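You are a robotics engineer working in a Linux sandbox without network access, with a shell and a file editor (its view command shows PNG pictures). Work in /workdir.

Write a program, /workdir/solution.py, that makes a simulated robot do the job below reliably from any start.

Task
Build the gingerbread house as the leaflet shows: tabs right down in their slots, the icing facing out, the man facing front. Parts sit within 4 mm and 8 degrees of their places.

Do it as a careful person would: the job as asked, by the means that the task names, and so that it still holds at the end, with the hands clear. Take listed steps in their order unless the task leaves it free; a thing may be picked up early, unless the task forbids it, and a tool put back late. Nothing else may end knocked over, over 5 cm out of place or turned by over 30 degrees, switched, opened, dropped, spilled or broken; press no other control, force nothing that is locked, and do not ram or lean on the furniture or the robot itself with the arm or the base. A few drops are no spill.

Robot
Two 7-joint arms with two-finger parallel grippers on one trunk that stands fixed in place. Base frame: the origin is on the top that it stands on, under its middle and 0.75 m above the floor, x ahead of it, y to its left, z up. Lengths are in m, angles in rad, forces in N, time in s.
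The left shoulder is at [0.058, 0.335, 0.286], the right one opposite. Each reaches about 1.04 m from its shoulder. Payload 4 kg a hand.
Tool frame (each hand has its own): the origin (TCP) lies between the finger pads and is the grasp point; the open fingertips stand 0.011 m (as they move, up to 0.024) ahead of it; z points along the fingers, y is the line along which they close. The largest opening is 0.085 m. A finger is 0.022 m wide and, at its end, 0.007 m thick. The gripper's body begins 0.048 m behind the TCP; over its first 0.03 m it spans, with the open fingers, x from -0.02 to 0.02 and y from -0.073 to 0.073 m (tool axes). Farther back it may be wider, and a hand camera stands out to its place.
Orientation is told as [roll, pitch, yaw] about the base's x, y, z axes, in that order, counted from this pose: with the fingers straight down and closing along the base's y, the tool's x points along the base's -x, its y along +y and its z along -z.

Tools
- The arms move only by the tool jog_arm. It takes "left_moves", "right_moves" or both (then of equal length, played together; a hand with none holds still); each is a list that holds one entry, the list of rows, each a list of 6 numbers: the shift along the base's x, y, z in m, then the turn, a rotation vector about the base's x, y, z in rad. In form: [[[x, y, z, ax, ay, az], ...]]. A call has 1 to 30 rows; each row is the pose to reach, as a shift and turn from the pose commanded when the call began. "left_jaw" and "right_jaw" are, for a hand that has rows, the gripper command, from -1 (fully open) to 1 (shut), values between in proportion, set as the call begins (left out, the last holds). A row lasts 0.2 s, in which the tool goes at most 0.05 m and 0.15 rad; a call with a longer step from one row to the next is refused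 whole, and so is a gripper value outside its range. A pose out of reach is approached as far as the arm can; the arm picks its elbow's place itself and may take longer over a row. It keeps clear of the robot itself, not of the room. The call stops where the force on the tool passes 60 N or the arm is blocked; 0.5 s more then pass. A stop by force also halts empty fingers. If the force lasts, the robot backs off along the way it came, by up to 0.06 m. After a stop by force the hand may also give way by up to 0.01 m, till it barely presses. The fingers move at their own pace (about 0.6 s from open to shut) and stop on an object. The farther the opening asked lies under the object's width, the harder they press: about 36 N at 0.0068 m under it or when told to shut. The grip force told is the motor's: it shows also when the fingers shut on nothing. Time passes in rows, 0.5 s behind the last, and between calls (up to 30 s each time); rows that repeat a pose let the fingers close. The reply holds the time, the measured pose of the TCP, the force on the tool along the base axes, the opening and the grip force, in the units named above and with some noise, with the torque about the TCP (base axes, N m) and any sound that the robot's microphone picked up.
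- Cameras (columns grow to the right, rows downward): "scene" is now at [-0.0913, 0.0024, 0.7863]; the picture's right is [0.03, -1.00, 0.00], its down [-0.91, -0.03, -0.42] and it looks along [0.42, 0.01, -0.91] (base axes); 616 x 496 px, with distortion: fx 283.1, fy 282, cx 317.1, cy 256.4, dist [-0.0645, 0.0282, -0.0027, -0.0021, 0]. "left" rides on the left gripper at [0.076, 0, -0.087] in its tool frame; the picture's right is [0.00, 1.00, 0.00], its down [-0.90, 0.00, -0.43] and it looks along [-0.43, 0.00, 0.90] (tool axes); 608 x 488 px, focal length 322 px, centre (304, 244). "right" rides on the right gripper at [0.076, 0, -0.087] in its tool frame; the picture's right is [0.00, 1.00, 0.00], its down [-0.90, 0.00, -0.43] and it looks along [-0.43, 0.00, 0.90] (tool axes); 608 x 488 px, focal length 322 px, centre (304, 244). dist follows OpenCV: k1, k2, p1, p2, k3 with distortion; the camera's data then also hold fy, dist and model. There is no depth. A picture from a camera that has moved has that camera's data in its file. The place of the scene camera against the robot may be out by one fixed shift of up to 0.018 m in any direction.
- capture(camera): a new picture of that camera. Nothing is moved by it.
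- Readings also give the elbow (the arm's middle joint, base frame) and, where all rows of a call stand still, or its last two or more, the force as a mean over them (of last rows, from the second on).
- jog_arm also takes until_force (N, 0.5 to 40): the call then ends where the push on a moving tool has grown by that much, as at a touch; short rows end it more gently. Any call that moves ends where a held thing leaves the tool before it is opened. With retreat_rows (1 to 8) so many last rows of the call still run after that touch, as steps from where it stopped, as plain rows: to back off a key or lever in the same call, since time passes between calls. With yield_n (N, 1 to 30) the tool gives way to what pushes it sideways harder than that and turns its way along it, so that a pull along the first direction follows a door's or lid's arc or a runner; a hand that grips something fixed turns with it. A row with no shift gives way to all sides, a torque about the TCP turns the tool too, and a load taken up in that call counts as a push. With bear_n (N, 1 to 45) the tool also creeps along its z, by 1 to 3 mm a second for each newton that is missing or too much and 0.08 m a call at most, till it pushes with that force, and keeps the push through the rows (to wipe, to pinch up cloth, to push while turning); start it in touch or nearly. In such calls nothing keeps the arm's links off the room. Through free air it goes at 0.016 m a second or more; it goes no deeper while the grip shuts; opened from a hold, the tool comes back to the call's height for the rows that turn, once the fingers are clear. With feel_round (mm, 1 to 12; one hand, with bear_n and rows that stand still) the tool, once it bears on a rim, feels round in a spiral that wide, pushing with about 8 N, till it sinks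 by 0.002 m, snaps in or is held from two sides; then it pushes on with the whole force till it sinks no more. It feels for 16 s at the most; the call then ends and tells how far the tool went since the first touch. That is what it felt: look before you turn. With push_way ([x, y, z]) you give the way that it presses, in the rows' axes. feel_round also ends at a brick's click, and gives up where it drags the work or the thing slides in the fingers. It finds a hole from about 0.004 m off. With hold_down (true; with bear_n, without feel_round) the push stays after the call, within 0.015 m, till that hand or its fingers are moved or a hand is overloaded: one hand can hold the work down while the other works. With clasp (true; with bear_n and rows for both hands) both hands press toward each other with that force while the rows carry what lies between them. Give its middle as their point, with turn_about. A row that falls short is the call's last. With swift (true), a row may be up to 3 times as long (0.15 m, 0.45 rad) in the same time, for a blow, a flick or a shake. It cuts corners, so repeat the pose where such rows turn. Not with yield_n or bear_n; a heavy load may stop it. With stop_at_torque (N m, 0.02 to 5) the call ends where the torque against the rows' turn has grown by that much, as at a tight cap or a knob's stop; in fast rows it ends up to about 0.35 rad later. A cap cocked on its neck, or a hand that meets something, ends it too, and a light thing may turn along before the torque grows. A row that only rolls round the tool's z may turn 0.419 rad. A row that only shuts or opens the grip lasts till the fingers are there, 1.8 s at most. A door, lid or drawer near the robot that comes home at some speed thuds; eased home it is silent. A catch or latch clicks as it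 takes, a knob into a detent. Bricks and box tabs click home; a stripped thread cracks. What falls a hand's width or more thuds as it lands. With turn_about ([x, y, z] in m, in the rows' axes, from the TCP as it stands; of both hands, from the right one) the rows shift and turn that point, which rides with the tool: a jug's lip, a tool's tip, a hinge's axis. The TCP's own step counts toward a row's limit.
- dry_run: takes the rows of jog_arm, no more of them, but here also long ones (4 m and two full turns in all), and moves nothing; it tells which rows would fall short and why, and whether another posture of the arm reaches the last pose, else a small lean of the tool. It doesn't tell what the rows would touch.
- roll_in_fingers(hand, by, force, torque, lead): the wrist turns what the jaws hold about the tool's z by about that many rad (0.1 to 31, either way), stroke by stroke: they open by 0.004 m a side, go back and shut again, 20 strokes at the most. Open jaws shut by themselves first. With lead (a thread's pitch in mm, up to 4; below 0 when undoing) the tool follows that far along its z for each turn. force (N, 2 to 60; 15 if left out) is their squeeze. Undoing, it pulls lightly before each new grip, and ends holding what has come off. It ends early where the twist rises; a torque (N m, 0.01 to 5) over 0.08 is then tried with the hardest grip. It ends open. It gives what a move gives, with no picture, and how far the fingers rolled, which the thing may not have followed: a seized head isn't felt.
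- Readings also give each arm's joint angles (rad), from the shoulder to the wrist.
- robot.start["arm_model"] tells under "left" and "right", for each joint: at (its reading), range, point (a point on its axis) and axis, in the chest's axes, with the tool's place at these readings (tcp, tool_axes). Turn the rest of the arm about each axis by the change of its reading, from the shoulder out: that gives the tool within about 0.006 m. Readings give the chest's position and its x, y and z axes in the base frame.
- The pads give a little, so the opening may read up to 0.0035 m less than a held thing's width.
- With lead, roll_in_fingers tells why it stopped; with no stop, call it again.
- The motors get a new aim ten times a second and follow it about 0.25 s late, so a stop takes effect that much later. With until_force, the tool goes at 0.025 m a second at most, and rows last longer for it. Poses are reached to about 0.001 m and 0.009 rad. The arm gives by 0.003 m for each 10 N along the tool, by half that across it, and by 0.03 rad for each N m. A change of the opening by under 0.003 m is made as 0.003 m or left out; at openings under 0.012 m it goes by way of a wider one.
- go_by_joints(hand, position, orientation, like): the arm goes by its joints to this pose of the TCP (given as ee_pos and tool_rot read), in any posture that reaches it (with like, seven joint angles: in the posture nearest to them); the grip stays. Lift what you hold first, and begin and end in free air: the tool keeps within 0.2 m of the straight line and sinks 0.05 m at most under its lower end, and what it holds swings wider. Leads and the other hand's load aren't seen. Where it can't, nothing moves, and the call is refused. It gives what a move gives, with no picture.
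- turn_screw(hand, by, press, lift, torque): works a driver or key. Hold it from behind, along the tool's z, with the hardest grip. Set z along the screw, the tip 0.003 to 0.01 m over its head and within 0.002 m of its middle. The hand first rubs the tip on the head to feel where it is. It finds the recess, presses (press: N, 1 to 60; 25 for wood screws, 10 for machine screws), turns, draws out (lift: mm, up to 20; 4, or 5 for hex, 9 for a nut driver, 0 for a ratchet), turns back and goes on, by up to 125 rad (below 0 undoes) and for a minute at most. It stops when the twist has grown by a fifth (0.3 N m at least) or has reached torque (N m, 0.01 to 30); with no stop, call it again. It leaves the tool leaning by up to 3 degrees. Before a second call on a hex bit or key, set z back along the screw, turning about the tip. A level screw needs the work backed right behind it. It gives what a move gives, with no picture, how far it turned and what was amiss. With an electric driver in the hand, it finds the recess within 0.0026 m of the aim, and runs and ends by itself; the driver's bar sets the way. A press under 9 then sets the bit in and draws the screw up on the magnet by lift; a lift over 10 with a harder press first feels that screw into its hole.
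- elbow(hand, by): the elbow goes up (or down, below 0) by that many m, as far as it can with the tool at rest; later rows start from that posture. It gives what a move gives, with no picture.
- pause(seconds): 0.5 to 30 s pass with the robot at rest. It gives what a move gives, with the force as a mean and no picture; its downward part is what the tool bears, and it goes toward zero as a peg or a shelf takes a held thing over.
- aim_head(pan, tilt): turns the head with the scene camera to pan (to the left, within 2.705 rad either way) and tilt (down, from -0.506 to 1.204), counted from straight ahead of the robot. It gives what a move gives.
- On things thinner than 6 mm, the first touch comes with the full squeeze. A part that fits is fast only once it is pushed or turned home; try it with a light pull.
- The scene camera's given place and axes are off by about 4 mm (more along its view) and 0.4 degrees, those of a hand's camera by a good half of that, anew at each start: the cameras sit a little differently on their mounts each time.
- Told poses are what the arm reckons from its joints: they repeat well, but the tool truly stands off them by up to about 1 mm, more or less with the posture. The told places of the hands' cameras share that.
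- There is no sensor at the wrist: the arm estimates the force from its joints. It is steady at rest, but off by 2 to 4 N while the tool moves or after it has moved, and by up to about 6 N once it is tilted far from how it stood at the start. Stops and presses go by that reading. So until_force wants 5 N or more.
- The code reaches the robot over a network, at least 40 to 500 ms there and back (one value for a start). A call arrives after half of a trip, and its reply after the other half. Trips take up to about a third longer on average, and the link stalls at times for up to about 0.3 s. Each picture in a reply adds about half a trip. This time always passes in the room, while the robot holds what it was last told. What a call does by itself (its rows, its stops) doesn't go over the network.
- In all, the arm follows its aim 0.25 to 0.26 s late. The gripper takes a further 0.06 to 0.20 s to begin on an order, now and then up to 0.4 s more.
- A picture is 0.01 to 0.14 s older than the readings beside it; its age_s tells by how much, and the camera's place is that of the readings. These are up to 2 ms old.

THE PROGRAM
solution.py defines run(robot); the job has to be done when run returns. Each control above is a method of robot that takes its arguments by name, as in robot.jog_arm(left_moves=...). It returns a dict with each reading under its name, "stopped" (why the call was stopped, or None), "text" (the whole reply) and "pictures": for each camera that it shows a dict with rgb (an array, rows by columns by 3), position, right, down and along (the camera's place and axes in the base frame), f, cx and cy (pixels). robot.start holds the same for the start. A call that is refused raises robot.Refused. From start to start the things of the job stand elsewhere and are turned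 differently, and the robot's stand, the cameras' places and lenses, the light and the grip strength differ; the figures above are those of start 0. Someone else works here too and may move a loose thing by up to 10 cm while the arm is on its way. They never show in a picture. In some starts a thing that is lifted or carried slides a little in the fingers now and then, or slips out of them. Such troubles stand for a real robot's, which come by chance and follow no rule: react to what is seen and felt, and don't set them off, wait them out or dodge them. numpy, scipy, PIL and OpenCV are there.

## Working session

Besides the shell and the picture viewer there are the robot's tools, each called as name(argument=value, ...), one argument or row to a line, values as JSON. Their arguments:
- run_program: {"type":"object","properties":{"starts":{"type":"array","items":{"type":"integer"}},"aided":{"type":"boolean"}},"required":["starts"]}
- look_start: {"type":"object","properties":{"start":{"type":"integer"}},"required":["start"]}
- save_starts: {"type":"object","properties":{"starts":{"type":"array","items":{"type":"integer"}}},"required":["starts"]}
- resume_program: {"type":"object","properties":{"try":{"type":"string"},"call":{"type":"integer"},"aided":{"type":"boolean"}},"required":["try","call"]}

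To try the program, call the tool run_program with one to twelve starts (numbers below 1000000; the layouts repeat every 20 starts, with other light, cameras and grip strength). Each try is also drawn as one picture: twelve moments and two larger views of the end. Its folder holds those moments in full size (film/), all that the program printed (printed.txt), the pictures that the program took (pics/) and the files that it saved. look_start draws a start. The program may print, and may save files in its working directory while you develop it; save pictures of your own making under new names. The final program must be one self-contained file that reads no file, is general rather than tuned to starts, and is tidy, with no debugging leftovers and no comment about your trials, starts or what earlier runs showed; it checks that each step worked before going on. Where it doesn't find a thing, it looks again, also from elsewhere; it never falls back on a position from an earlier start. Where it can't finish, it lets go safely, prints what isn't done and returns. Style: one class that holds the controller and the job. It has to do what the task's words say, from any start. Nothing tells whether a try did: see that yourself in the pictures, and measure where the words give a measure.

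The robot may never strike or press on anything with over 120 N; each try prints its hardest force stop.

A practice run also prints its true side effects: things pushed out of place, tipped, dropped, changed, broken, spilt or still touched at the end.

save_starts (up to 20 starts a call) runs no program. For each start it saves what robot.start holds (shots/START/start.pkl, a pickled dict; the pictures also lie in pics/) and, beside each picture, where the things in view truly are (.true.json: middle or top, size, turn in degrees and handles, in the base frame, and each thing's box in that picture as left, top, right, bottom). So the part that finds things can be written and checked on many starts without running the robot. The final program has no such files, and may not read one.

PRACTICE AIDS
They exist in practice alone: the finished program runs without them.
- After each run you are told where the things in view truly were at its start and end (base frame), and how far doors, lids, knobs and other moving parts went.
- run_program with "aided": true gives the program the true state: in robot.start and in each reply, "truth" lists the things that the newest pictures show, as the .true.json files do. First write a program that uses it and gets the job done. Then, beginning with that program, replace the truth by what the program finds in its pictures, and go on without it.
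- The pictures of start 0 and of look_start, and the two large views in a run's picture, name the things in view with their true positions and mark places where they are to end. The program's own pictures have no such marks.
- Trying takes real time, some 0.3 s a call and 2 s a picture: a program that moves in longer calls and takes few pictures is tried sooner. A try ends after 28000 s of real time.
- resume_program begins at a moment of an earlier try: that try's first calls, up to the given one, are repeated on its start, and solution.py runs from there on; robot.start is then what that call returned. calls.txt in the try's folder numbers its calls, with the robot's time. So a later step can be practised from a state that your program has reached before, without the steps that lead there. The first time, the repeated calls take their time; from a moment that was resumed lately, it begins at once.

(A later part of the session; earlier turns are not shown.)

```bash
cd /workdir && sed -n 1,430p src/b_job.py
```

```text
# ---------------------------------------------------------------- the arms

HANDS = ("left", "right")
OTHER = {"left": "right", "right": "left"}
SHOULDERS = {"left": np.array([0.058, 0.335, 0.286]), "right": np.array([0.058, -0.335, 0.286])}
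WRIST = np.array([0, 0, -0.31])
PINCH = pose((0, 0, 0.0175))


def posture(hand, tool):
    """A tool pose as its lean from straight down, its heading, its wrist's twist and its reach."""
    axis = np.cross(-Z, tool[:3, 2])
    lean = unit(axis) * np.arctan2(np.linalg.norm(axis), -tool[2, 2])
    ahead = -(pose(turn=-lean) @ tool)[:3, 0]
    arm = apply(tool, WRIST) - SHOULDERS[hand]
    bearing = np.arctan2(arm[1], arm[0])
    twist = (np.arctan2(ahead[1], ahead[0]) - bearing) % (2 * np.pi) - np.pi
    return Record(lean=lean, heading=bearing + twist + np.pi, twist=twist, reach=np.linalg.norm(arm))


def strain(hand, tool):
    """How awkward a tool pose is for the arm: under 1 it is easy, over 10 it is out of reach."""
    arm = posture(hand, tool)
    return (100 * max(arm.reach - 0.69, 0) + 1000 * max(arm.reach - 0.72, 0.29 - arm.reach, 0)
            + 0.1 * abs(arm.twist) + 20 * max(abs(arm.twist) - 2.6, 0))


def crowding(gap):
    return 0.15 * max(12 - gap / MM, 0) + 2 * max(3 - gap / MM, 0)


def route(hand, *stops, pace=0.045):
    """One tool pose a row through the stops, turning the way that keeps the wrist in its range."""
    rows = []
    for start, end in zip(stops, stops[1:]):
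        a, b = posture(hand, start), posture(hand, end)
        angle = np.linalg.norm(b.lean - a.lean + (b.heading - a.heading) * Z)
        count = int(max(np.linalg.norm(end[:3, 3] - start[:3, 3]) / pace, angle / 0.125)) + 1
        for k in np.arange(1, count + 1) / count:
            rows.append(pose(start[:3, 3] * (1 - k) + end[:3, 3] * k, a.lean * (1 - k) + b.lean * k)
                        @ pose(turn=(a.heading * (1 - k) + b.heading * k) * Z) @ DOWN)
    return rows


def raised(frame, height):
    return pose(height * Z) @ frame


def drawn_back(tool, length):
    return tool @ pose(-length * Z)


def aimed(eye, target, roll=0):
    """The tool pose whose camera stands at the eye and looks at the target, fingers uppermost."""
    along = unit(target - eye)
    down = unit(Z - along * along[2])
    camera = pose(eye)
    camera[:3, :3] = np.array([np.cross(down, along), down, along]).T
    return camera @ turned(Z, roll) @ inverse(MOUNT)


# ---------------------------------------------------------------- the leaflet
# The site's frame starts at the middle of the ground's top: x to the right, y to the back, z up.

TAB = 9.0
BOARD = -12.4 * MM
LYING = turned(X, -90)


def place(x, y, z=-TAB, yaw=0):
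    return pose(np.array([x, y, z]) * MM) @ turned(Z, yaw)


def roof_place(side):
    return place(side * 61.7, 22, 54.7 - TAB, side * 90) @ turned(X, -40) @ pose(-3.5 * MM * Y)


STEPS = [
    ("window gable", place(0, 72, yaw=180)), ("door gable", place(0, -28)),
    ("wall", place(-51, 22, yaw=-90)), ("wall", place(51, 22, yaw=90)),
    ("roof", roof_place(1)), ("roof", roof_place(-1)),
    ("candy stick", place(0, 22, 115 - TAB, 90)),
    ("lollipop", place(103, 30, -10)), ("lollipop", place(-103, 30, -10)),
    ("man", place(-36, -78)), ("fir", place(-92, -68)), ("fir", place(92, -68)),
]


def hold(x, z, width, across=0, under=0.92, firm=3.0):
    """Where the pads pinch a part, its width there, how far under it they close, a firm squeeze."""
    return Record(frame=place(x, 0, z, across), width=width * MM, under=under * MM, firm=firm,
                  edgewise=across != 0)


def edge_hold(x, z, width, across, shared=True):
    """A hold on a lying part's edges; a shared one leaves room for the other hand's usual hold."""
    return Record(frame=place(x, 0, z) @ turned(Y, across), width=width * MM, under=1.2 * MM,
                  firm=2.5, shared=shared)


HOLDS = {
    "door gable": hold(0, 103, 8), "window gable": hold(0, 103, 8), "wall": hold(0, 51, 8),
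    "roof": hold(8, 65, 7, under=0.98, firm=3.5), "fir": hold(0, 61, 8, firm=2.5),
    "man": hold(0, 41, 43.2, across=90, firm=2), "lollipop": hold(0, 59, 10, firm=2),
    "candy stick": hold(0, 10, 16, under=2.3),
}
IN_ITS_HOLE = hold(0, 59, 10, under=0.8, firm=1)
GABLE_EDGES = [edge_hold(0, -2.5, 59.2, 90), edge_hold(0, 125.5, 26, 90, shared=False)]
EDGE_HOLDS = {
    "door gable": GABLE_EDGES, "window gable": GABLE_EDGES,
    "wall": [edge_hold(x, 35.4, 51.6, 0) for x in (-41, 41)]
    + [edge_hold(x, 30.6, 61.2, 0, shared=False) for x in (-15, 0, 15)],
    "roof": [edge_hold(x, 37.3, 74.2, 0, shared=abs(x - 8) > 40) for x in (-58, -42, -15, 10, 35, 58)],
    "fir": [edge_hold(0, 5, 22.6, 90), edge_hold(0, 19, 50.6, 90), edge_hold(0, 41, 39, 90, shared=False)],
    "man": [edge_hold(0, 12, 34, 90), edge_hold(0, 44.5, 43, 90, shared=False),
            edge_hold(0, 63.5, 22.6, 90, shared=False)],
    "lollipop": [edge_hold(0, 59.8, 28, turn, shared=turn == 90) for turn in (90, 50, 130)],
}
HOLDERS = {"door gable": (84, 10), "window gable": (84, 10), "roof": (174, 10), "wall": (74, 10),
           "fir": (42, 10), "man": (42, 10), "lollipop": (26, 16)}
TWO_FACED = ("fir", "lollipop", "candy stick")
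DISC, RIM = 59.8 * MM * Z, 4.5 * MM * Z

# How far a fit may move a part: three shifts, then three turns.
STANDING = np.array([4 * MM, 4 * MM, 0.2 * MM, 1 * DEG, 1 * DEG, 3 * DEG])
SLIDING = np.array([3 * MM, 0.4 * MM, 3 * MM, 0.4 * DEG, 3 * DEG, 0.4 * DEG])
GLIDING = np.array([3 * MM, 0.1 * MM, 3 * MM, 1e-4, 2 * DEG, 1e-4])
LEANING = np.array([0.3 * MM, 0.3 * MM, 1 * MM, 3 * DEG, 3 * DEG, 4 * DEG])
FREE = np.repeat((3 * MM, 3 * DEG), 3)
STEADY = (1e-5, 1e-5)


class HouseBuilder:
    """Drives the two arms and works through the leaflet."""

    def __init__(self, robot):
        self.robot, self.kit = robot, kit()
        self.tool, self.opening, self.squeeze = {}, {}, {}
        self.mounts = {hand: np.eye(4) for hand in HANDS}
        self.held = dict.fromkeys(HANDS)
        self.ground, self.site = None, None
        self.parts, self.holders = [], []
        self.dice = np.random.default_rng(0)
        self.read(robot.start)
        self.aim = dict(self.tool)

    # ------------------------------------------------------------ moving

    def read(self, reply):
        for hand, part in self.held.items():
            turn = Rotation.from_euler("xyz", reply[hand + "_tool_rot"]).as_rotvec()
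            self.tool[hand] = pose(reply[hand + "_ee_pos"], turn) @ DOWN
            self.opening[hand] = reply[hand + "_gripper_width"]
            self.squeeze[hand] = reply[hand + "_grasp_force"]
            if part:
                part.pose = self.tool[hand] @ part.seat
        return reply

    def move(self, paths, opening=None, touch=None):
        """Plays each hand's tool poses, one a row; the opening is the first hand's. Returns whether they arrived."""
        count = max(map(len, paths.values()))
        for first in range(0, count, 30):
            order, ends = {}, {}
            for hand, path in paths.items():
                some = (path + [path[-1]] * count)[first:min(first + 30, count)]
                order[hand + "_moves"], ends[hand] = [self.rows(hand, some)], some[-1]
            if opening is not None:
                order[next(iter(paths)) + "_jaw"] = float(max(1 - 2 * opening / FULL_OPENING, -1))
            if touch:
                order["until_force"] = touch
            reply = self.read(self.robot.jog_arm(**order))
            arrived = not reply["stopped"] and "out of reach" not in reply["text"]
            for hand, end in ends.items():
                miss = inverse(end) @ self.tool[hand]
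                share = 0.3 if arrived else 1
                self.aim[hand] = end @ pose(share * miss[:3, 3], share * rotvec(miss))
            if not arrived:
                return False
        return True

    def rows(self, hand, path):
        rows, last = [], np.zeros(3)
        for target in path:
            turn = rotvec(target @ inverse(self.aim[hand]))
            other_way = turn - unit(turn) * 2 * np.pi
            last = min(turn, other_way, key=lambda t: np.linalg.norm(t - last))
            rows.append(np.r_[target[:3, 3] - self.aim[hand][:3, 3], last].tolist())
        return rows

    def way(self, hand, *stops, pace=0.045):
        return route(hand, self.aim[hand], *stops, pace=pace)

    def travel(self, paths, opening=None):
        """A move through free air, which has to arrive."""
        if not self.move(paths, opening):
            raise RuntimeError("a move through free air did not arrive")

    def go(self, hand, *stops, pace=0.045, opening=None):
        self.travel({hand: self.way(hand, *stops, pace=pace)}, opening)

    def set_fingers(self, hand, opening, rows=1):
        self.move({hand: [self.aim[hand]] * rows}, opening)

    def feel_down(self, hand, target):
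        """Moves the fingers on to a pose till they touch something. Returns how far short they stopped."""
        near = drawn_back(target, 0.028)
        self.move({hand: self.way(hand, near, pace=0.02) + route(hand, near, target, pace=0.005)}, touch=6)
        return (inverse(self.tool[hand]) @ target)[2, 3]

    def swing(self, hand, target, like):
        angles = Rotation.from_matrix((target @ DOWN)[:3, :3]).as_euler("xyz")
        self.read(self.robot.go_by_joints(hand=hand, position=target[:3, 3].tolist(),
                                          orientation=angles.tolist(), like=like))
        self.aim[hand] = self.tool[hand]

    def at(self, x, y, z):
        return apply(self.site, (x, y, z))

    def upright(self, x, y, z, heading, lean=0):
        """The tool over a point of the site, its camera looking along a heading, leaning to the right."""
        return self.site @ pose((x, y, z), lean * DEG * Y) @ turned(Z, heading) @ DOWN

    def watcher_to(self, target):
        """The right hand's way to where its camera watches a point from the front."""
        x, y, z = apply(inverse(self.site), target)
        for limit in (0.02, -0.02, -0.06):
            eye = self.at(np.clip(x, -0.1, limit), min(y - 0.28, -0.22), 0.22)
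            tool = aimed(eye, self.at(x, y, z * 0.6 + 0.04), roll=8)
            if posture("right", tool).reach < 0.715:
                break
        return self.way("right", tool)

    def parking(self, hand):
        return self.upright(0.38, 0.12, 0.3, 90) if hand == "left" else self.upright(-0.26, -0.5, 0.25, 80)

    def over(self, start, end, but):
        """The height of the tallest thing, but one, near the straight way between two points."""
        line = np.linspace(start[:2], end[:2], 30)
        top = self.site[2, 3]
        for thing in self.things(but):
            points = apply(thing.pose, skeleton(thing.shape))
            if np.linalg.norm(points[:, None, :2] - line, axis=-1).min() < 0.1:
                top = max(top, points[:, 2].max())
        return top

    def across(self, hand, target):
        """A hand's way up, over whatever stands between, and down to a pose."""
        tool, part = self.aim[hand], self.held[hand]
        load = apply(part.seat, skeleton(part.shape)) if part else [fingertip(0) * Z]
        hanging = max(end[2, 3] - apply(end, load)[:, 2].min() for end in (tool, target))
        height = self.over(tool[:3, 3], target[:3, 3], part) + hanging + 0.02
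        up, down = (raised(end, max(height - end[2, 3], 0)) for end in (tool, target))
        return self.way(hand, up, down, target)

    def park(self, hand):
        if not self.held[hand] and not np.allclose(self.aim[hand], self.parking(hand), atol=0.03):
            self.travel({hand: self.across(hand, self.parking(hand))}, FULL_OPENING)

    def set_out(self, hand, target, opening=None):
        """Sends a hand to a pose, once the other one, if it is empty, is out of its way."""
        self.park(OTHER[hand])
        self.travel({hand: self.across(hand, target)}, opening)

    # ------------------------------------------------------------ seeing

    def things(self, but=None):
        known = [self.ground] + self.holders + self.parts
        return [thing for thing in known if thing and thing.pose is not None and thing is not but]

    def look(self, camera):
        picture = self.robot.capture(camera=camera)["pictures"][camera]
        hand = camera if camera in HANDS else None
        return make_view(picture, hand, self.tool, self.opening, self.mounts.get(hand))

    def find_ground(self):
        """Finds the ground with the head's camera, then closely with the left hand's."""
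        shape = self.kit["ground"]
        self.travel({hand: self.way(hand, raised(tool, max(0.3 - tool[2, 3], 0))) for hand, tool in self.tool.items()})
        anywhere = lattice(grid(np.arange(0.1, 0.9, 0.012), span(0.6, 0.012), (0.018,)),
                           [turned(Z, yaw) @ LYING for yaw in range(0, 180, 9)])
        for pan, tilt in ((0, 1.1), (0.5, 1.0), (-0.5, 1.0), (0, 0.9)):
            self.read(self.robot.aim_head(pan=pan, tilt=tilt))
            views = [self.look("scene")]
            poses = promising(views, shape, anywhere, 0.7)
            if len(poses) == 0:
                continue
            guess = poses[likeness(views, shape, poses).argmax()]
            x, y, _ = guess[:3, 3] - SHOULDERS["left"]
            bearing = float(np.arctan2(y, x))
            self.swing("left", pose(guess[:3, 3] + 0.24 * Z, (bearing + np.pi) * Z) @ DOWN,
                       [-bearing, 0.3, 0, 1.5, 0, 1.3, 0])
            views = [self.look("left")]
            for reach, yaws in ((0.06, np.ravel(span(9, 4.5) + [[0], [90]])), (0.015, span(5, 1))):
                poses = lattice(guess[:3, 3] + grid(span(reach, reach / 10), span(reach, reach / 10), (0,)),
                                [turned(Z, yaw) @ pose(turn=rotvec(guess)) for yaw in yaws])
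                guess = poses[likeness(views, shape, poses).argmax()]
            found = []
            for flip in (0, 180):
                ground = Record(name="ground", shape=shape, pose=guess @ turned(Y, flip))
                fit(views, [ground], [(ground, ground.pose, np.array([5, 2, 5, 5, 30, 5]) * 1e-3)], reach=8)
                found.append(ground)
            self.ground = max(found, key=lambda ground: ground.match)
            if self.ground.match > 0.5:
                self.site = self.ground.pose @ inverse(LYING) @ pose(6 * MM * Z)
                return views
        raise RuntimeError("the ground was not found")

    def follow_ground(self, views):
        """The ground lies loose: keeps track of it and of the places and parts on it."""
        before = self.ground.pose
        fit([Record(**vars(view)) for view in views], self.things(), [(self.ground, before, GLIDING)])
        change = self.ground.pose @ inverse(before)
        self.site = change @ self.site
        for part in self.parts:
            if part.end is not None:
                part.end = change @ part.end
            if part.done:
                part.pose = change @ part.pose

    def tour(self):
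        """Views of the board from all sides, by both hands."""
        views = []
        for left in ((-0.07, 0.05, 0.2, 90, -25), (0.11, 0.04, 0.2, 90, 30), (0.27, -0.06, 0.17, 70, -15)):
            self.set_out("left", self.upright(*left), FULL_OPENING)
            views.append(self.look("left"))
        for left, eye, target in (((0.10, -0.01, 0.2, 10), (-0.04, -0.34, 0.25), (0.18, -0.02, 0.06)),
                                  ((0.0, 0.04, 0.24, 90), (0.0, -0.3, 0.22), (0.0, 0.0, 0.05)),
                                  ((-0.10, 0.02, 0.22, 170), (-0.14, -0.36, 0.27), (-0.17, -0.04, 0.05))):
            self.travel({"left": self.across("left", self.upright(*left)),
                         "right": self.way("right", aimed(self.at(*eye), self.at(*target), roll=8))})
            views += [self.look(hand) for hand in HANDS]
        return views

    def survey(self):
        """Finds the ground, sets both hand cameras right on it, and finds the parts."""
        views = self.find_ground()
        self.swing("right", self.parking("right"), [0.3, 0.5, 0, 1.2, 0, 1.4, -0.7])
        views += self.tour()
        spread = np.array([3 * MM, 2 * MM, 3 * MM, 1e-3, 0.02, 1e-3])
        for reach in (12, 9, 6, 4):
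            for view in views:
                view.camera = view.tool @ self.mounts[view.hand] @ MOUNT
            fit(views, [self.ground], [(self.ground, self.ground.pose, spread)], mounts=self.mounts, reach=reach)
        self.site = self.ground.pose @ inverse(LYING) @ pose(6 * MM * Z)
        for name in HOLDS:
            for _ in range([step for step, _ in STEPS].count(name)):
                part = Record(name=name, shape=self.kit[name], hold=HOLDS[name], pose=None, goal=None,
                              end=None, done=False)
                self.parts.append(part)
                if self.search(views, part) and name in HOLDERS:
                    width, height = HOLDERS[name]
                    block = plate(oblong(0, height / 2, width, height), thickness=24)
                    self.holders.append(Record(name="holder", shape=block, pose=part.pose))
                part.origin = part.pose

    def search(self, views, part):
        """Looks in the views for a part that stands on the board (the stick lies)."""
        shape, lying = part.shape, part.name == "candy stick"
        part.pose = None
        spots = grid(span(0.5, 0.004), np.arange(-0.26, 0.15, 0.004), (BOARD + 0.4 * MM,))
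        if lying:
            spots = promising(views, Record(ink=RED, probes=shape.probes[20:50], middle=shape.middle),
                              self.site @ lattice(spots, [np.eye(4)]), 0.15)
            spots = apply(inverse(self.site), spots[:, :3, 3])
        poses = self.site @ lattice(spots, [turned(Z, yaw) for yaw in (range(0, 180, 6) if lying else (0, 90))])
        for other in self.things():
            if other.name != "holder":
                middles = apply(inverse(other.pose), poses[:, :3] @ np.r_[shape.middle, 1])
                poses = poses[distance_to(other.shape, middles) > 0.007]
        poses = promising(views, shape, poses, 0.5 if lying else 0.6)
        if part.name not in TWO_FACED:
            poses = np.concatenate([poses, poses @ turned(Z, 180)])
        scores = likeness(views, shape, poses, slant=0 if lying else 0.3)
        if len(poses) == 0 or scores.max() < 0.13:
            return False
        part.pose = poses[scores.argmax()]
        fit(views, self.things(), [(part, part.pose, STANDING)], wobble=STEADY, reach=4)
        return True

    def hunt(self, views, part):
        """Looks in the views for a part that may lie or lean anywhere, or still stand where it stood."""
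        shape, centred = part.shape, pose(-part.shape.middle)
        part.pose = None
        fresh = [unexplained(view, self.things()) for view in views]
        spots = self.site @ lattice(grid(span(0.5, 0.007), np.arange(-0.26, 0.18, 0.007), (-0.004, 0.02)), [np.eye(4)])
        speck = Record(ink=shape.ink, middle=0 * Z, probes=table(grid(*[span(0.006, 0.012)] * 3), 0 * Z, 0 * Z, shape.ink))
        spots = apply(inverse(self.site), promising(fresh, speck, spots, 0.25)[:, :3, 3])
        seeds = [place for place in (part.origin, part.end) if place is not None]
        for face, first in product((-90, 90), range(0, 360, 60)) if len(spots) else ():
            poses = self.site @ lattice(spots, [turned(Z, first + yaw) @ turned(X, face) @ centred
                                                for yaw in range(0, 60, 12)])
            seeds.append(poses[likeness(fresh, shape, poses, slant=0).argmax()])
        if seeds:
            self.pin_down(views, part, seeds, 12 * MM)

    def pin_down(self, views, part, seeds, size):
        """Measures a part that is roughly in one of some poses. Its pose is None if it does not show there."""
        fresh = [unexplained(view, self.things(part)) for view in views]
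        poses, scores = climb(fresh, part.shape, np.array(seeds), size)
        guesses = list(poses[scores >= 0.85 * scores[0]][:4]) or [poses[0]]
        self.best_fit(views, part, guesses, guesses[0] @ pose(part.shape.middle), FREE, (5,), wobble=STEADY)
        if not self.shows(part):
            part.pose = None
        elif part.name == "candy stick":
            _, y, z = part.pose[2, :3]
            part.pose = part.pose @ about(part.shape.middle, turned(X, -np.arctan2(y, z) / DEG))

    # ------------------------------------------------------------ planning a grip

    def clearance(self, tool, opening, but, beside=None):
        """The least gap between a hand and the board, any thing but one, or a hand beside it."""
        points = apply(tool, np.vstack(hand_boxes(opening)))
        gap = points[:, 2].min() - self.site[2, 3] - BOARD + 4 * MM
        for thing in self.things(but):
            if np.linalg.norm(thing.pose[:3, 3] - tool[:3, 3]) < 0.35:
                gap = min(gap, distance_to(thing.shape, apply(inverse(thing.pose), points)).min())
        if beside:
            other = cKDTree(apply(self.tool[beside], np.vstack(hand_boxes(self.opening[beside]))))
            gap = min(gap, other.query(points, distance_upper_bound=0.03)[0].min() - 3 * MM)
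        return gap

    def plan(self, part):
        """The grip (the left tool in the part's frame) that is clear and easy at both ends of the way."""
        stick, width = part.name == "candy stick", part.hold.width
        leans = (0,) if stick or part.name == "roof" else span(36, 12)
        options = []
        for side, lean, shift, roll, flip in product(
                (0, 180), leans, *((span(0.036, 0.012), span(30, 15), (0, 180)) if stick else [(0,)] * 3)):
            grip = (pose(shift * X) @ part.hold.frame @ turned(Y, lean) @ turned(Z, side)
```

```bash
cd /workdir && sed -n 430,849p src/b_job.py
```

```text
            grip = (pose(shift * X) @ part.hold.frame @ turned(Y, lean) @ turned(Z, side)
                    @ DOWN @ inverse(PINCH))
            start = part.pose @ about(part.shape.middle, turned(X, roll))
            end = self.site @ part.goal @ turned(Z, flip)
            cost = abs(lean) / 30 + abs(roll) / 20 + abs(shift) / 0.02
            cost += sum(strain("left", tool) for tool in (start @ grip, raised(start @ grip, 0.06), end @ grip))
            options.append(Record(cost=cost, grip=grip, start=start, end=end))
        best = None
        for option in sorted(options, key=lambda option: option.cost):
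            if best and option.cost > best.cost:
                break
            option.gaps = (self.clearance(option.start @ option.grip, width + 0.014, part, self.held["right"] and "right"),
                           self.clearance(option.end @ option.grip, width + 0.006, part))
            option.cost += sum(map(crowding, option.gaps))
            if best is None or option.cost < best.cost:
                best = option
        if min(best.gaps) < -4 * MM or best.cost > 60:
            raise RuntimeError("there is no room for the hand")
        return best

    def plan_by_edges(self, part):
        """The hand and grip to lift a lying part; best is one by which the right hand can offer it."""
        options = []
        for hand, hold, side in product(HANDS, EDGE_HOLDS[part.name], (0, 180)):
            face = turned(X, -90 if part.pose[2, 1] < 0 else 90)
            grip = drawn_back(hold.frame @ face @ turned(Z, side), fingertip(hold.width) - part.shape.high[1])
            tool, offers = part.pose @ grip, hand == "right" and hold.shared
            gap = self.clearance(drawn_back(tool, 2 * MM), min(hold.width + 0.008, FULL_OPENING), part)
            cost = strain(hand, tool) + strain(hand, raised(tool, 0.07)) + crowding(gap + 3 * MM)
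            cost += np.linalg.norm(hold.frame[:3, 3] - part.shape.middle) / 0.05 + self.dice.random()
            cost += strain(hand, self.offering(inverse(grip))) * 3 if offers else 6
            options.append(Record(cost=cost, hand=hand, hold=hold, grip=grip, offers=offers, gap=gap))
        best = min(options, key=lambda option: option.cost)
        if best.gap < -4 * MM or best.cost > 40:
            raise RuntimeError("no hand can get at it where it lies")
        return best

    # ------------------------------------------------------------ a part that has fallen

    def offering(self, seat):
        """The right tool's pose in which a part so seated stands upright in front of the house."""
        tool = self.site @ turned(Z, -35 if seat[2, 1] > 0 else 145) @ inverse(seat)
        tool[:3, 3] = self.at(-0.03, -0.14, 0.19)
        return tool

    def lift_by_edges(self, part):
        """Lifts a lying part, and offers it to the left hand or else lays it down in a better spot."""
        plan = self.plan_by_edges(part)
        hand, opening = plan.hand, min(plan.hold.width + 0.012, FULL_OPENING)
        self.set_out(hand, drawn_back(part.pose @ plan.grip, 0.08), FULL_OPENING)
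        views = [self.look(hand)]
        self.go(hand, drawn_back(part.pose @ plan.grip, 0.04))
        views.append(self.look(hand))
        spread = FREE * (0.5, 0.3, 0.5, 0.5, 1, 0.5)
        self.best_fit(views, part, [part.pose], part.pose @ pose(part.shape.middle), spread, (6, 12), wobble=STEADY)
        if not self.shows(part):
            part.pose = None
            raise RuntimeError("it does not lie where it was seen")
        target, advance = part.pose @ plan.grip, fingertip(plan.hold.width) - fingertip(opening)
        self.go(hand, drawn_back(target, 0.03), opening=opening)
        reached = self.feel_down(hand, drawn_back(target, -advance - 0.005)) < 0.009
        self.go(hand, drawn_back(self.aim[hand], advance + 0.001))
        if not (reached and self.pinch(hand, plan.hold)):
            self.go(hand, drawn_back(target, 0.06), pace=0.01, opening=opening)
            part.pose = None
            raise RuntimeError("the fingers found no hold on its edges")
        part.seat, part.edges, self.held[hand] = inverse(plan.grip), plan.hold, part
        self.go(hand, drawn_back(target, 0.02), pace=0.005)
        if plan.offers:
            self.offer(part)
        else:
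            self.lay_down(hand)

    def offer(self, part):
        """Holds the part upright in the right hand, and measures it there."""
        for _ in range(3):
            self.set_out("right", self.offering(part.seat))
            middle = apply(part.pose, part.shape.middle)
            self.set_out("left", aimed(middle + self.site[:3, :3] @ (0.12, 0.17, 0.13), middle), FULL_OPENING)
            turns = (0, 180) if part.name == "roof" else (0,)
            self.pin_down([self.look(hand) for hand in HANDS], part,
                          [part.pose @ about(part.shape.middle, turned(Y, turn)) for turn in turns], 4 * MM)
            if part.pose is None:
                break
            part.seat = inverse(self.tool["right"]) @ part.pose
            if part.pose[2, 2] > np.cos(6 * DEG):
                return
        self.lay_down("right")

    def lay_down(self, hand):
        """Lays the part that a hand holds by its edges in the freest spot that the right hand reaches."""
        part = self.held[hand]
        flat = [turned(Z, heading) @ DOWN @ part.seat for heading in range(0, 360, 30)]
        spots = grid(np.arange(-0.2, 0.15, 0.02), np.arange(-0.16, 0.1, 0.02), (BOARD + part.shape.high[1],))
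        poses = self.site @ lattice(spots, [pose(-apply(turn, part.shape.middle)) @ turn for turn in flat])
        points = np.array([apply(place, skeleton(part.shape)) for place in poses])
        room = sum(np.minimum(distance_to(thing.shape, apply(inverse(thing.pose), points)).min(1), 0.025)
                   * (1 if thing.name in ("ground", "holder") else 5) for thing in self.things(part))
        tools = poses[np.argsort(-room)[:60]] @ inverse(part.seat)
        target = min(tools, key=lambda tool: strain(hand, tool)
                     + crowding(self.clearance(raised(tool, 0.015), FULL_OPENING, part)))
        self.set_out(hand, raised(target, 0.04))
        self.feel_down(hand, raised(target, -0.005))
        self.release(hand, part.edges.width + 0.01, 0.07)
        part.pose = None

    # ------------------------------------------------------------ taking a part

    def approach(self, part):
        """Brings the left hand over the part and measures where it is now. Returns the plan to take it."""
        stick = part.name == "candy stick"
        for _ in range(6):
            if part.pose is None:
                if self.held["right"]:
                    self.lay_down("right")
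                self.hunt(self.tour(), part)
            if part.pose is None:
                raise RuntimeError("it is nowhere to be seen")
            if abs(part.pose[2, 1]) > 0.5 and not stick:
                self.lift_by_edges(part)
                continue
            plan = self.plan(part)
            self.set_out("left", drawn_back(plan.start @ plan.grip, 0.055), part.hold.width + 0.01)
            views, expected = [self.look("left")], apply(part.pose, part.shape.middle)
            if stick and part.pose[2, 3] < self.site[2, 3] + BOARD * 0.7:
                self.search(views, part)
            else:
                spread = STANDING * (0.5, 1, 1, 0.5, 0.5, 0.7)
                self.best_fit(views, part, [part.pose], part.pose, spread, (6, 14), wobble=STEADY)
                if not self.shows(part):
                    part.pose = None
            if part.pose is not None and np.linalg.norm(apply(part.pose, part.shape.middle) - expected) < 0.012:
                if self.held["right"]:
                    part.seat = inverse(self.tool["right"]) @ part.pose
                again = self.plan(part)
                if np.linalg.norm(rotvec(inverse(self.aim["left"]) @ again.start @ again.grip)) > 0.15:
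                    self.set_out("left", drawn_back(again.start @ again.grip, 0.055))
                return again
        raise RuntimeError("it does not stay where it was seen")

    def pinch(self, hand, hold):
        """Closes the fingers on a part. Returns whether they hold it.

        More than a millimetre under its width they would dent it. So slight a pinch turns out
        now firm and now feeble, and a feeble one is made again.
        """
        width = hold.width
        for enough in hold.firm * np.geomspace(1, 0.35, 14):
            self.set_fingers(hand, width - hold.under, rows=2)
            if self.squeeze[hand] > enough:
                return True
            width = min(width, self.opening[hand] + (0.25 + 0.1 * self.squeeze[hand]) * MM)
            if width < 0.7 * hold.width or width < hold.width - 5 * MM:
                break
            self.set_fingers(hand, hold.width + 0.004)
        return False

    def take(self, part):
        plan = self.approach(part)
        for shift in (0, 0.02, -0.02, 0.04) if part.name == "candy stick" else (0, 0):
            grip = pose(shift * X) @ plan.grip
            if self.feel_down("left", plan.start @ grip) < 2 * MM:
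                break
            self.go("left", drawn_back(plan.start @ grip, 0.028))
        else:
            raise RuntimeError("the fingers met something on the way down")
        if not self.pinch("left", part.hold):
            self.release("left", part.hold.width + 0.01, 0.06)
            raise RuntimeError("the fingers found no hold on it")
        if self.held["right"]:
            self.release("right", part.edges.width + 0.012, 0.06)
        part.seat = self.between_pads(inverse(self.tool["left"]) @ plan.start, inverse(grip))
        part.end, part.done, self.held["left"] = plan.end, False, part
        self.go("left", raised(self.aim["left"], 0.02), pace=0.008)
        self.park("right")

    @staticmethod
    def between_pads(seat, meant):
        """A part's pose in the hand, laid flat between the pads as the grip meant it to lie."""
        slide = PINCH[:3, 3]
        change = seat @ inverse(meant)
        shift = (apply(change, slide) - slide) * (1, 0, 1)
        return pose(slide + shift, rotvec(change) * Y) @ pose(-slide) @ meant

    def release(self, hand, opening, retreat):
        """Opens the fingers and draws them back, slowly at first."""
        self.held[hand] = None
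        self.set_fingers(hand, opening)
        clear, away = (drawn_back(self.aim[hand], length) for length in (retreat - 0.035, retreat))
        self.travel({hand: self.way(hand, clear, pace=0.008) + route(hand, clear, away)})

    def let_go(self, part):
        """Lets go of a part in its place; a lollipop first comes to rest between the loosened fingers."""
        if part.name == "lollipop":
            self.set_fingers("left", part.hold.width + 0.0028, rows=6)
        widths = part.hold.width + np.array([0.014, 0.009, 0.005])
        roomy = [width for width in widths if self.clearance(self.aim["left"], width, part) > 3 * MM]
        self.release("left", max(roomy, default=widths[-1]), 0.06 + 0.02 * part.hold.edgewise)

    # ------------------------------------------------------------ measuring a part

    def best_fit(self, views, part, guesses, frame, spread, reaches, **terms):
        """Fits the part from each guess and keeps the result that finds the most edges."""
        best = None
        for guess, reach in product(guesses, reaches):
            part.pose = guess
            fit([Record(**vars(view)) for view in views], self.things(), [(part, frame, spread)], reach=reach, **terms)
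            if best is None or part.hits > 1.1 * best[0]:
                best = part.hits, part.match, part.pose
        part.hits, part.match, part.pose = best

    def measure_held(self, face_on):
        """Measures the held part against the ground; returns its pose in the hand's told frame.

        Seen from its edge, a part only tells whether it has slid; then None is returned.
        """
        part, views = self.held["left"], [self.look(hand) for hand in HANDS]
        if face_on:
            part.sweets = part.seat, sweet_rows(views[0], part.shape, part.seat)
        elif abs(row_shift(part.sweets[1], sweet_rows(views[0], part.shape, part.sweets[0]))) > 3:
            return None
        fit(views, self.things(), [], [self.ground])
        tool = views[0].camera @ inverse(self.mounts["left"] @ MOUNT)
        guesses, spread = [tool @ part.seat], SLIDING * (0.25, 1, 0.25, 1, 0.25, 1)
        if face_on:
            slides = lattice(grid(span(0.016, 0.002), (0,), span(0.016, 0.002)),
                             [turned(Y, angle) for angle in span(24, 2)])
            poses = tool @ PINCH @ slides @ inverse(PINCH) @ part.seat
            guesses.append(poses[likeness(views, part.shape, poses).argmax()])
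            spread = SLIDING * (np.array([1, 2, 1, 4, 1, 4]) if part.hold.edgewise else 1)
        self.best_fit(views, part, guesses, tool @ PINCH, spread, (4, 9) if face_on else (4,),
                      anchors=[self.ground], wobble=(0.3 * MM, 0.6e-3))
        if face_on and not self.shows(part):
            self.held["left"], part.pose = None, None
            raise RuntimeError("it is not in the hand")
        part.seat = inverse(tool) @ part.pose
        return inverse(self.tool["left"]) @ part.pose

    @staticmethod
    def shows(part):
        return part.hits > 20 and part.match > (0.06 if part.name == "candy stick" else 0.25)

    @staticmethod
    def misfit(part, goal):
        """How far a part's middle is from its place, and by how many degrees it is turned."""
        change = inverse(goal) @ part.pose
        turn = rotvec(change) * ((0, 1, 1) if part.name == "candy stick" else 1)
        middle = part.shape.high * Z / 2
        return np.linalg.norm(apply(change, middle) - middle), np.linalg.norm(turn) / DEG

    def examine(self, views, part):
        """Measures a part that should sit in its place. Returns its misfit."""
        if part.name == "lollipop":
            leans = [(0, 0)] + arc(0, 0, 5.5 * DEG, pieces=8)[1:]
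            guesses = [part.end @ about(RIM, pose(turn=(x, y, 0))) for x, y in leans]
            self.best_fit(views, part, guesses, part.end @ pose(RIM), LEANING, (5,), anchors=[self.ground])
        else:
            self.best_fit(views, part, [part.end], part.end @ pose(part.shape.middle), FREE, (5, 12),
                          anchors=[self.ground])
        return self.misfit(part, part.end)

    # ------------------------------------------------------------ setting a part

    def bring(self, part, target):
        """Carries the part to a pose, where the right hand's camera comes to watch it."""
        left = self.across("left", target @ inverse(part.seat))
        right = self.watcher_to(apply(target, part.shape.middle))
        self.travel({"left": left, "right": [self.aim["right"]] * max(len(left) - len(right) + 2, 0) + right})

    def faces_front(self, goal):
        return abs(goal[:3, 0] @ self.site[:3, 0]) > 0.5

    def line_up(self, part, goal):
        """Measures the held part and brings it to just over its place. Returns its seat in the hand.

        The watcher has to see the part along the line of the fingers, so some are first shown to it.
        """
        if self.faces_front(goal) and not part.hold.edgewise:
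            self.bring(part, raised(goal, 0.018))
            return self.measure_held(face_on=True)
        x, y, _ = apply(inverse(self.site), goal[:3, 3])
        spot, yaws = {"candy stick": ((0, y, 0.14), (0, 180)), "man": ((-0.19, y, 0.045), (-90,))}.get(
            part.name, ((np.sign(x) * 0.16, y, 0.075), (0,)))
        self.bring(part, min((self.site @ pose(spot) @ turned(Z, yaw) for yaw in yaws),
                             key=lambda shown: strain("left", shown @ inverse(part.seat))))
        seat = self.measure_held(face_on=True)
        if part.name == "wall":
            askew = goal @ turned(Z, -22 * np.sign(x))
            stops = [raised(askew, 0.085), raised(askew, 0.022)]
            last = route("left", *(end @ inverse(seat) for end in (stops[-1], raised(goal, 0.018))), pace=0.001)
        else:
            yaw = np.arctan2(*(inverse(self.site) @ goal)[1::-1, 0])
            stops = [self.site @ pose(spot, yaw * Z), raised(goal, 0.045), raised(goal, 0.022)]
            last = []
        self.travel({"left": self.way("left", *(end @ inverse(seat) for end in stops)) + last,
                     "right": self.watcher_to(apply(goal, part.shape.middle))})
        return self.measure_held(face_on=False)

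    def set_down(self, part):
        """Puts the held part in its place, and lets go once it is seen to be home."""
        goal = final = part.end
        press = 0 if part.name in ("lollipop", "candy stick", "roof") else 1 * MM
        if part.name == "roof":
            second = any(other.name == "roof" and other.done for other in self.parts)
            steep = [goal @ pose((0, 3.5 * MM, 7 * MM * np.sin(angle * DEG))) @ turned(X, angle) @ pose(-3.5 * MM * Y)
                     for angle in ((8, 8) if second else (5, 1))]
            goal, final = steep[0] @ pose(2 * MM * Z), steep[1]
        for _ in range(4):
            seat = self.line_up(part, goal)
            if seat is not None:
                stops = (end @ inverse(seat) for end in (raised(goal, 0.012), goal, raised(final, -press)))
                self.move({"left": self.way("left", *stops, pace=0.004)}, touch=7)
                if self.measure_held(self.faces_front(goal) and part.name != "lollipop") is not None:
                    shift, turn = self.misfit(part, final)
                    if shift < 2.5 * MM and turn < 3:
                        if part.name == "lollipop":
                            self.move({"left": self.way("left", raised(self.aim["left"], -1.5 * MM), pace=0.001)})
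                        part.grip = inverse(part.end) @ self.aim["left"]
                        return self.let_go(part)
            self.go("left", raised(self.aim["left"], 0.022), pace=0.008)
        raise RuntimeError("it does not go into its place")

    def inspect(self, part):
        """Looks closely whether a part that was let go sits in its place. Returns its misfit."""
        x, y, _ = apply(inverse(self.site), part.end[:3, 3])
        if part.name in ("wall", "roof"):
            self.travel({"left": self.across("left", self.upright(np.sign(x) * 0.1, y, 0.17, 90 + np.sign(x) * 80))})
        views = [self.look(hand) for hand in HANDS]
        self.follow_ground(views)
        misfit = self.examine(views, part)
        if not self.shows(part):
            part.pose, part.done = None, False
            raise RuntimeError("it is not in its place")
        return misfit

    def stand_up(self, part):
        """Pinches a lollipop that has toppled against its hole's rim, and lets go of it upright."""
        fall = (apply(inverse(part.end) @ part.pose, DISC) - DISC) * (1, 1, 0)
        self.set_fingers("left", 0.03)
        if self.feel_down("left", part.end @ pose(fall * X) @ part.grip) < 2 * MM:
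            part.grip = pose(-0.12 * fall * Y) @ part.grip
            self.pinch("left", IN_ITS_HOLE)
            self.move({"left": self.way("left", part.end @ pose(-0.06 * fall * X) @ part.grip, pace=0.0015)})
        self.let_go(part)

    # ------------------------------------------------------------ the job

    def effort(self, part, goal):
        if part.pose is None:
            return np.inf
        return np.linalg.norm(part.pose[:3, 3] - goal[:3, 3]) + np.linalg.norm(rotvec(inverse(part.pose) @ goal))

    def install(self, part):
        """Takes the part and sets it, again if need be. Returns whether it sits in its place."""
        for attempt in range(7):
            try:
                if not self.held["left"]:
                    self.take(part)
                self.set_down(part)
                shift, turn = self.inspect(part)
                for _ in range(7 if part.name == "lollipop" else 0):
                    if turn > 3:
                        self.stand_up(part)
                        shift, turn = self.inspect(part)
                lenient = attempt > 1 or part.name == "lollipop"
                part.done = (shift < 3.8 * MM and turn < 7.5) if lenient else (shift < 2.5 * MM and turn < 3.5)
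                if part.done:
                    return True
                print(f"{part.name}: {shift / MM:.1f} mm and {turn:.0f} degrees out of place")
            except (RuntimeError, self.robot.Refused) as trouble:
                print(f"{part.name}: {trouble}")
        return False

    def review(self):
        """Looks the house over from all sides."""
        views = self.tour()
        self.follow_ground(views)
        for part in self.parts:
            if part.done:
                self.examine(views, part)

    def wind_up(self):
        """Puts down whatever a hand still holds, and takes both hands clear."""
        if self.held["right"]:
            self.lay_down("right")
        part = self.held["left"]
        if part:
            target = part.origin @ inverse(part.seat)
            self.set_out("left", raised(target, 0.03))
            self.feel_down("left", target)
            self.let_go(part)
        self.set_out("left", self.upright(0.1, 0.05, 0.28, 90))

    def build(self):
        self.survey()
        for name, goal in STEPS:
            spare = [part for part in self.parts if part.name == name and part.goal is None]
            part = min(spare, key=lambda part: self.effort(part, self.site @ goal))
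            part.goal = goal
            if not self.install(part):
                return
        self.review()

    def work(self):
        for stage in (self.build, self.wind_up):
            try:
                stage()
            except (RuntimeError, self.robot.Refused) as trouble:
                print(trouble)
            if self.site is None:
                break
        missing = [name for name, _ in STEPS]
        for part in self.parts:
            if part.done:
                missing.remove(part.name)
        print("Not done: " + ", ".join(missing) if missing else "The house is built.")


def run(robot):
    HouseBuilder(robot).work()
```

```bash
cd /workdir && cat src/z_debug.py && cat build.py && cat dev/sum.sh dev/seg.sh && cat dev/t17.py && cat dev/ov.py && cat dev/hook4.py
```

```text
# ================= practice only =================
import pickle, time, traceback
np.set_printoptions(precision=2, suppress=True, linewidth=200)
_fit = fit
_B = None
_out = open('detail.txt', 'w')
_print = print
def note(*a): _print(*a, file=_out); _out.flush()
def print(*a): _print(*a); note('!!!', *a)
def _six(T): return np.r_[T[:3, 3] * 1000, rotvec(T) / DEG]
def _snap(t): return dict(name=t.name, pose=t.pose.copy(), size=np.r_[t.shape.low, t.shape.high])
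def fit(views, things, loose, anchors=(), **kw):
    before = [t.pose for t, _, _ in loose]; cams = [v.camera for v in views]; snap0 = [_snap(t) for t in things]
    _fit(views, things, loose, anchors, **kw)
    _B.fits.append(dict(views=[v.index for v in views], cams0=cams, cams=[v.camera for v in views], things0=snap0, things=[_snap(t) for t in things],
        loose=[([i for i, o in enumerate(things) if o is t], f, s) for t, f, s in loose], kw={k: v for k, v in kw.items() if k != 'mounts'}, anchors=len(anchors)))
    for (t, f, s), b in zip(loose, before):
        at = _six(inverse(_B.site) @ t.pose) if _B.site is not None else _six(t.pose)
        off = _six(inverse(t.end) @ t.pose) if getattr(t, 'end', None) is not None else ''
        note('  fit', len(_B.fits) - 1, [v.index for v in views] if len(views) < 4 else len(views), t.name, 'm %.2f/%d' % (t.match, t.hits), 'moved', _six(inverse(b) @ t.pose), *(('off', off) if len(off) and np.abs(off[:3]).max() < 40 else ('at', at)))
    if not loose: note('  cams', len(_B.fits) - 1, 'g %.2f' % anchors[0].match, *[_six(inverse(v.tool) @ v.camera @ inverse(c) @ v.tool) for v, c in zip(views, cams)])
_row_shift = row_shift
def row_shift(a, b):
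    s = _row_shift(a, b); note('  rows', s, round(float(a.sum())), round(float(b.sum()))); return s
class Spy:
    def __init__(s, robot): s.r = robot; s.n = 0; s.start = robot.start; s.Refused = robot.Refused; s.last = dict(robot.start); s.limit = 1100; s.before = None
    def __getattr__(s, name):
        def call(**kw):
            s.n += 1
            if s.n > s.limit: raise KeyboardInterrupt('too many calls')
            if s.before: kw = s.before(name, kw) or kw
            rep = getattr(s.r, name)(**kw); s.rep = rep
            if name not in ('capture', 'dry_run'):
                s.last = rep
                h = 'right' if 'right_moves' in kw and 'left_moves' not in kw else 'left'
                p = np.array(rep[h + '_ee_pos']); p = apply(inverse(_B.site), p) if _B.site is not None else p
                extra = [l[:200] for l in rep['text'].split('\n') if l and not l.startswith(('left_', 'right_', 't:', 'chest', 'head pan', 'left joints', 'right joints'))]
                n = len((kw.get('left_moves') or kw.get('right_moves') or [[]])[0])
                note(s.n, rep['t'], name[:3], n, h[0] + 'U' * ('until_force' in kw), np.round(p * 1000, 1), 'F', rep[h + '_ft_force'], 'w', rep[h + '_gripper_width'], rep[h + '_grasp_force'], (rep['stopped'] or '')[:90], *[e for e in extra if e[:30] not in (rep['stopped'] or '')],
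                      *(('jL', np.round(rep['left_joint angles'], 1), 'jR', np.round(rep['right_joint angles'], 1)) if n > 9 or n == 0 else ()))
            return rep
        return call
class Debug(HouseBuilder):
    def look(self, camera):
        v = super().look(camera); rep = self.robot.rep; v.index = len(self.log)
        pic = dict(rep['pictures'][camera])
        self.log.append(dict(tag=self.tag, cam=camera, pic=pic, state={k: x for k, x in self.robot.last.items() if k not in ('pictures', 'arm_model')}, truth=rep.get('truth'), mount=self.mounts.get(camera), call=self.robot.n))
        self.truth = rep.get('truth') or getattr(self, 'truth', None)
        return v
    def search(self, views, part, *a, **k):
        t = time.time(); p = super().search(views, part, *a, **k); note('search', part.name, p, round(time.time() - t, 2)); return p
    def truths(self, part):
        for t in self.truth or []:
            if part.name in t['name'] and part.pose is not None:
                d = np.array(t['centre']) - apply(part.pose, (part.shape.low + part.shape.high) / 2)
                if np.linalg.norm(d) < .05: return ('TRUE', d @ self.site[:3, :3] * 1000, t.get('yaw'), t.get('tilt'))
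        return ('TRUE?', [(np.round(apply(inverse(self.site), t['centre']) * 1000), t.get('tilt')) for t in self.truth or [] if part.name in t['name']])
    def pin_down(self, views, part, seeds, size):
        t = time.time(); self.hunts.append(dict(views=[v.index for v in views], cams=[v.camera for v in views], things=[_snap(o) for o in self.things(part)], name=part.name, origin=part.origin, end=part.end, site=self.site, seeds=seeds, size=size))
        super().pin_down(views, part, seeds, size)
        note('PIN', len(self.hunts) - 1, part.name, 'm %.2f/%d' % (part.match, part.hits), part.pose is not None and (np.round(apply(inverse(self.site) @ part.pose, part.shape.middle) * 1000), 'up', part.pose[2, :3]), *self.truths(part), round(time.time() - t, 1))
    def plan_by_edges(self, part):
        o = super().plan_by_edges(part); note('EDGES', part.name, o.hand, o.hold.frame[:3, 3] * 1000, 'offers', o.offers, 'gap %.1f cost %.1f' % (o.gap * 1000, o.cost)); return o
    def examine(self, views, part):
        out = super().examine(views, part)
        if len(views) > 2: note('REVIEW', part.name, '%.1f %.1f' % (out[0] * 1000, out[1]), 'm %.2f/%d' % (part.match, part.hits), *self.truths(part))
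        return out
    def move(self, paths, opening=None, touch=None):
        part = self.held['left']; n = len(paths.get('left', ()))
        if part and n > 7 and not touch and self.drops.get(id(part)) and self.luck.random() < (1 if self.faces_front(part.end) else .6):
            self.drops[id(part)] -= 1; k = int(self.luck.integers(1, n)); note('!!! FORCED DROP', part.name, k, n)
            cut = lambda a, b: {h: (p + [p[-1]] * 99)[a:b] for h, p in paths.items()}
            if super().move(cut(0, k)): super().move(cut(k, k + 3), part.hold.width + .012)
            self.set_fingers('left', part.hold.width + .012, 3); self.set_fingers('left', part.hold.width - part.hold.under)
            return False
        return super().move(paths, opening, touch)
    def plan(self, part, *a, **k):
        out = super().plan(part, *a, **k); note('plan', part.name, _six(out.grip @ DOWN), 'gaps', np.array(out.gaps) * 1000); return out
    def install(self, part):
        self.tag = part.name; note('=====', part.name, 'call', self.robot.n)
        if self.luck.random() < self.drop_rate.get(part.name, self.drop_rate.get('*', 0)): self.drops[id(part)] = 1
        return super().install(part)
    def pinch(self, hand, hold):
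        self.tries = []; out = super().pinch(hand, hold); note('GRIP', self.tag, hand, ' '.join('%.1f/%.1f' % t for t in self.tries[::2])); self.tries = []; return out
    tries = []
    def set_fingers(self, hand, opening, rows=1):
        super().set_fingers(hand, opening, rows); self.tries = self.tries + [(self.opening[hand] * 1000, self.squeeze[hand])]
    def let_go(self, part):
        note('SEATED', part.name, _six(inverse(part.end) @ part.pose)); super().let_go(part)
    def inspect(self, part):
        out = super().inspect(part); note('INSPECT', part.name, '%.1f %.1f' % (out[0] * 1000, out[1]), 'm %.2f/%d' % (part.match, part.hits))
        for t in self.truth or []:
            mid = apply(part.end, (part.shape.low + part.shape.high) / 2)
            if part.name in t['name'] and np.linalg.norm(np.array(t['centre']) - mid) < 0.04:
                note('  TRUTH', t['name'], (np.array(t['centre']) - mid) @ self.site[:3, :3] * 1000, t.get('yaw'), t.get('tilt'), t.get('foot_top_z'))
        return out
def run(robot):
    global _B
    _B = Debug(Spy(robot)); _B.log = []; _B.fits = []; _B.tag = ''; _B.hunts = []; _B.drops = {}; _B.drop_rate = {}; _B.luck = np.random.default_rng(int(robot.start['pictures']['scene']['rgb'].sum()))
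    #HOOK
    try:
        _B.work()
    except BaseException:
        note(traceback.format_exc()); _print(traceback.format_exc()[-300:])
    _print('calls', _B.robot.n, 't', _B.robot.last['t'], 'site', _B.site is not None and _six(_B.site))
    pickle.dump(_B.log, open('log.pkl', 'wb')); pickle.dump(dict(hunts=_B.hunts, fits=_B.fits, site=_B.site, mounts=_B.mounts), open('fits.pkl', 'wb'))
import sys
s=open('/workdir/src/a_vision.py').read()+open('/workdir/src/b_job.py').read()
open('/workdir/dev/sol.py','w').write(s)
if len(sys.argv)>1:
    d=open('/workdir/src/z_debug.py').read()
    if len(sys.argv)>2: d=d.replace('#HOOK',sys.argv[2])
    s+=d
open('/workdir/solution.py','w').write(s)
#!/bin/bash
# sum.sh runglob [pattern]
for r in runs/$1; do echo "## $r"; grep -h -E "${2:-^(PIN|EDGES|GRIP|INSPECT|REVIEW|!!!|=====)}" $r/detail.txt | sed -E "s/array//g; s/  +/ /g; s/\[ /[/g; s/a move through free air did not arrive/STOP/; s/\. /. /g; s/'up', //" | cut -c1-${3:-150}; done
#!/bin/bash
# seg.sh run fromcall tocall [width] [grep -v pattern]
awk -v a=$2 -v b=$3 '/^[0-9]+ /{n=$1} n>=a&&n<=b' runs/$1/detail.txt | grep -v -E "${5:-^  cams|^  rows|^plan}" | sed -E 's/ jL.*//; s/; the commanded.*//; s/  +/ /g; s/\[ /[/g; s/^([0-9]+) [0-9.]+ jog/\1/' | cut -c1-${4:-130}
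import sys,glob,os; sys.path.insert(0,'/workdir/dev')
from ov import *
PINCH = pose((0, 0, 0.0175)); SLIDING = np.array([3 * MM, 0.4 * MM, 3 * MM, 0.4 * DEG, 3 * DEG, 0.4 * DEG])
ims=[]
for run in sorted(glob.glob('/workdir/runs/019_*')):
    run=os.path.basename(run); L,F=get(run); seen=set()
    for k,f in enumerate(F['fits']):
        if len(f['views'])!=2 or not f['loose'] or not f['loose'][0][0] or tuple(f['views']) in seen: continue
        t=f['things0'][f['loose'][0][0][0]]
        if t['name']!='lollipop': continue
        g=[x for x in f['things0'] if x['name']=='ground'][0]['pose']; site=g@inverse(FLAT)@pose(6*MM*Z)
        at0=apply(inverse(site),t['pose'][:3,3])*1000
        if not 4<at0[2]<14: continue
        seen.add(tuple(f['views']))
        vs,th,lo=views_of(run,k,True); p=lo[0]; ground=[x for x in th if x.name=='ground'][0]
        tool=vs[0].camera@inverse(F['mounts']['left']@MOUNT); p0=p.pose; res=[]
        for use in (vs,vs[:1]):
            best=None
            for dz in (0,3,6,9):
              for reach in (4,9):
                p.pose=p0@pose(dz*MM*Z); V=[Record(**vars(v)) for v in use]
                fit(V,th,[(p,tool@PINCH,SLIDING)],[ground],wobble=(.3*MM,.6e-3),reach=reach)
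                if best is None or p.hits>1.1*best[0]: best=p.hits,p.match,p.pose,V
            nxt=toolof(L[f['views'][0]+2]['state'],'left')
            tip=apply(inverse(site)@nxt@inverse(vs[0].tool)@best[2],[0,0,0])*1000
            res.append('%.2f/%3d tip %s'%(best[1],best[0],tip-(np.sign(tip[0])*103,30,0)))
            if use is vs and len(ims)<12: p.pose=best[2]; ims+= [overlay(best[3][0],th,[p],3,22),overlay(best[3][1],th,[p],6,16)]
        print(run[9:],k,'R' if at0[0]>0 else 'L',*res,'F',L[f['views'][0]+2]['state']['left_ft_force'])
tile(ims,'/tmp/a.png',1500)
"""usage: ov.py out.png scale crop run:fit[:viewpos] ...  -> overlays of the loose thing(s) of logged fits"""
import sys; sys.path.insert(0,'/workdir/dev')
from tv import *
def things_of(snap):
    out=[]
    for s in snap:
        sh=KIT.get(s['name']) or plate(oblong(0,s['size'][5]/MM/2,2*s['size'][3]/MM,s['size'][5]/MM),thickness=24)
        out.append(Record(name=s['name'],shape=sh,pose=s['pose']))
    return out
_c={}
def get(run):
    if run not in _c: _c[run]=load(run),pickle.load(open(f'/workdir/runs/{run}/fits.pkl','rb'))
    return _c[run]
def views_of(run,k,before=False):
    L,F=get(run); f=F['fits'][k]; vs=[]
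    for i,c in zip(f['views'],f['cams0' if before else 'cams']):
        v=mk(L[i],F['mounts']); v.camera=c; vs.append(v)
    th=things_of(f['things0' if before else 'things'])
    return vs,th,[th[i[0]] for i,_,_ in f['loose'] if i]
if __name__=='__main__':
    ims=[]
    for a in sys.argv[4:]:
        p=a.split(':'); vs,th,lo=views_of(p[0],int(p[1]))
        for v in ([vs[int(p[2])]] if len(p)>2 else vs):
            ims.append(overlay(v,th,lo or None,int(sys.argv[2]),int(sys.argv[3]) or None))
    tile(ims,sys.argv[1],1500)
def exp():
    B = _B; B.survey(); B.drop_rate = {'*': 1}
    steps = [STEPS[i] for i in B.luck.permutation([0, 1, 2, 3, 7, 8, 9, 10, 11])[:3]]
    for name, goal in steps:
        part = min([p for p in B.parts if p.name == name and p.goal is None], key=lambda p: B.effort(p, B.site @ goal)); part.goal = goal
        if not B.install(part): print('Not done:', name); break
    B.review()
_B.build = exp
```

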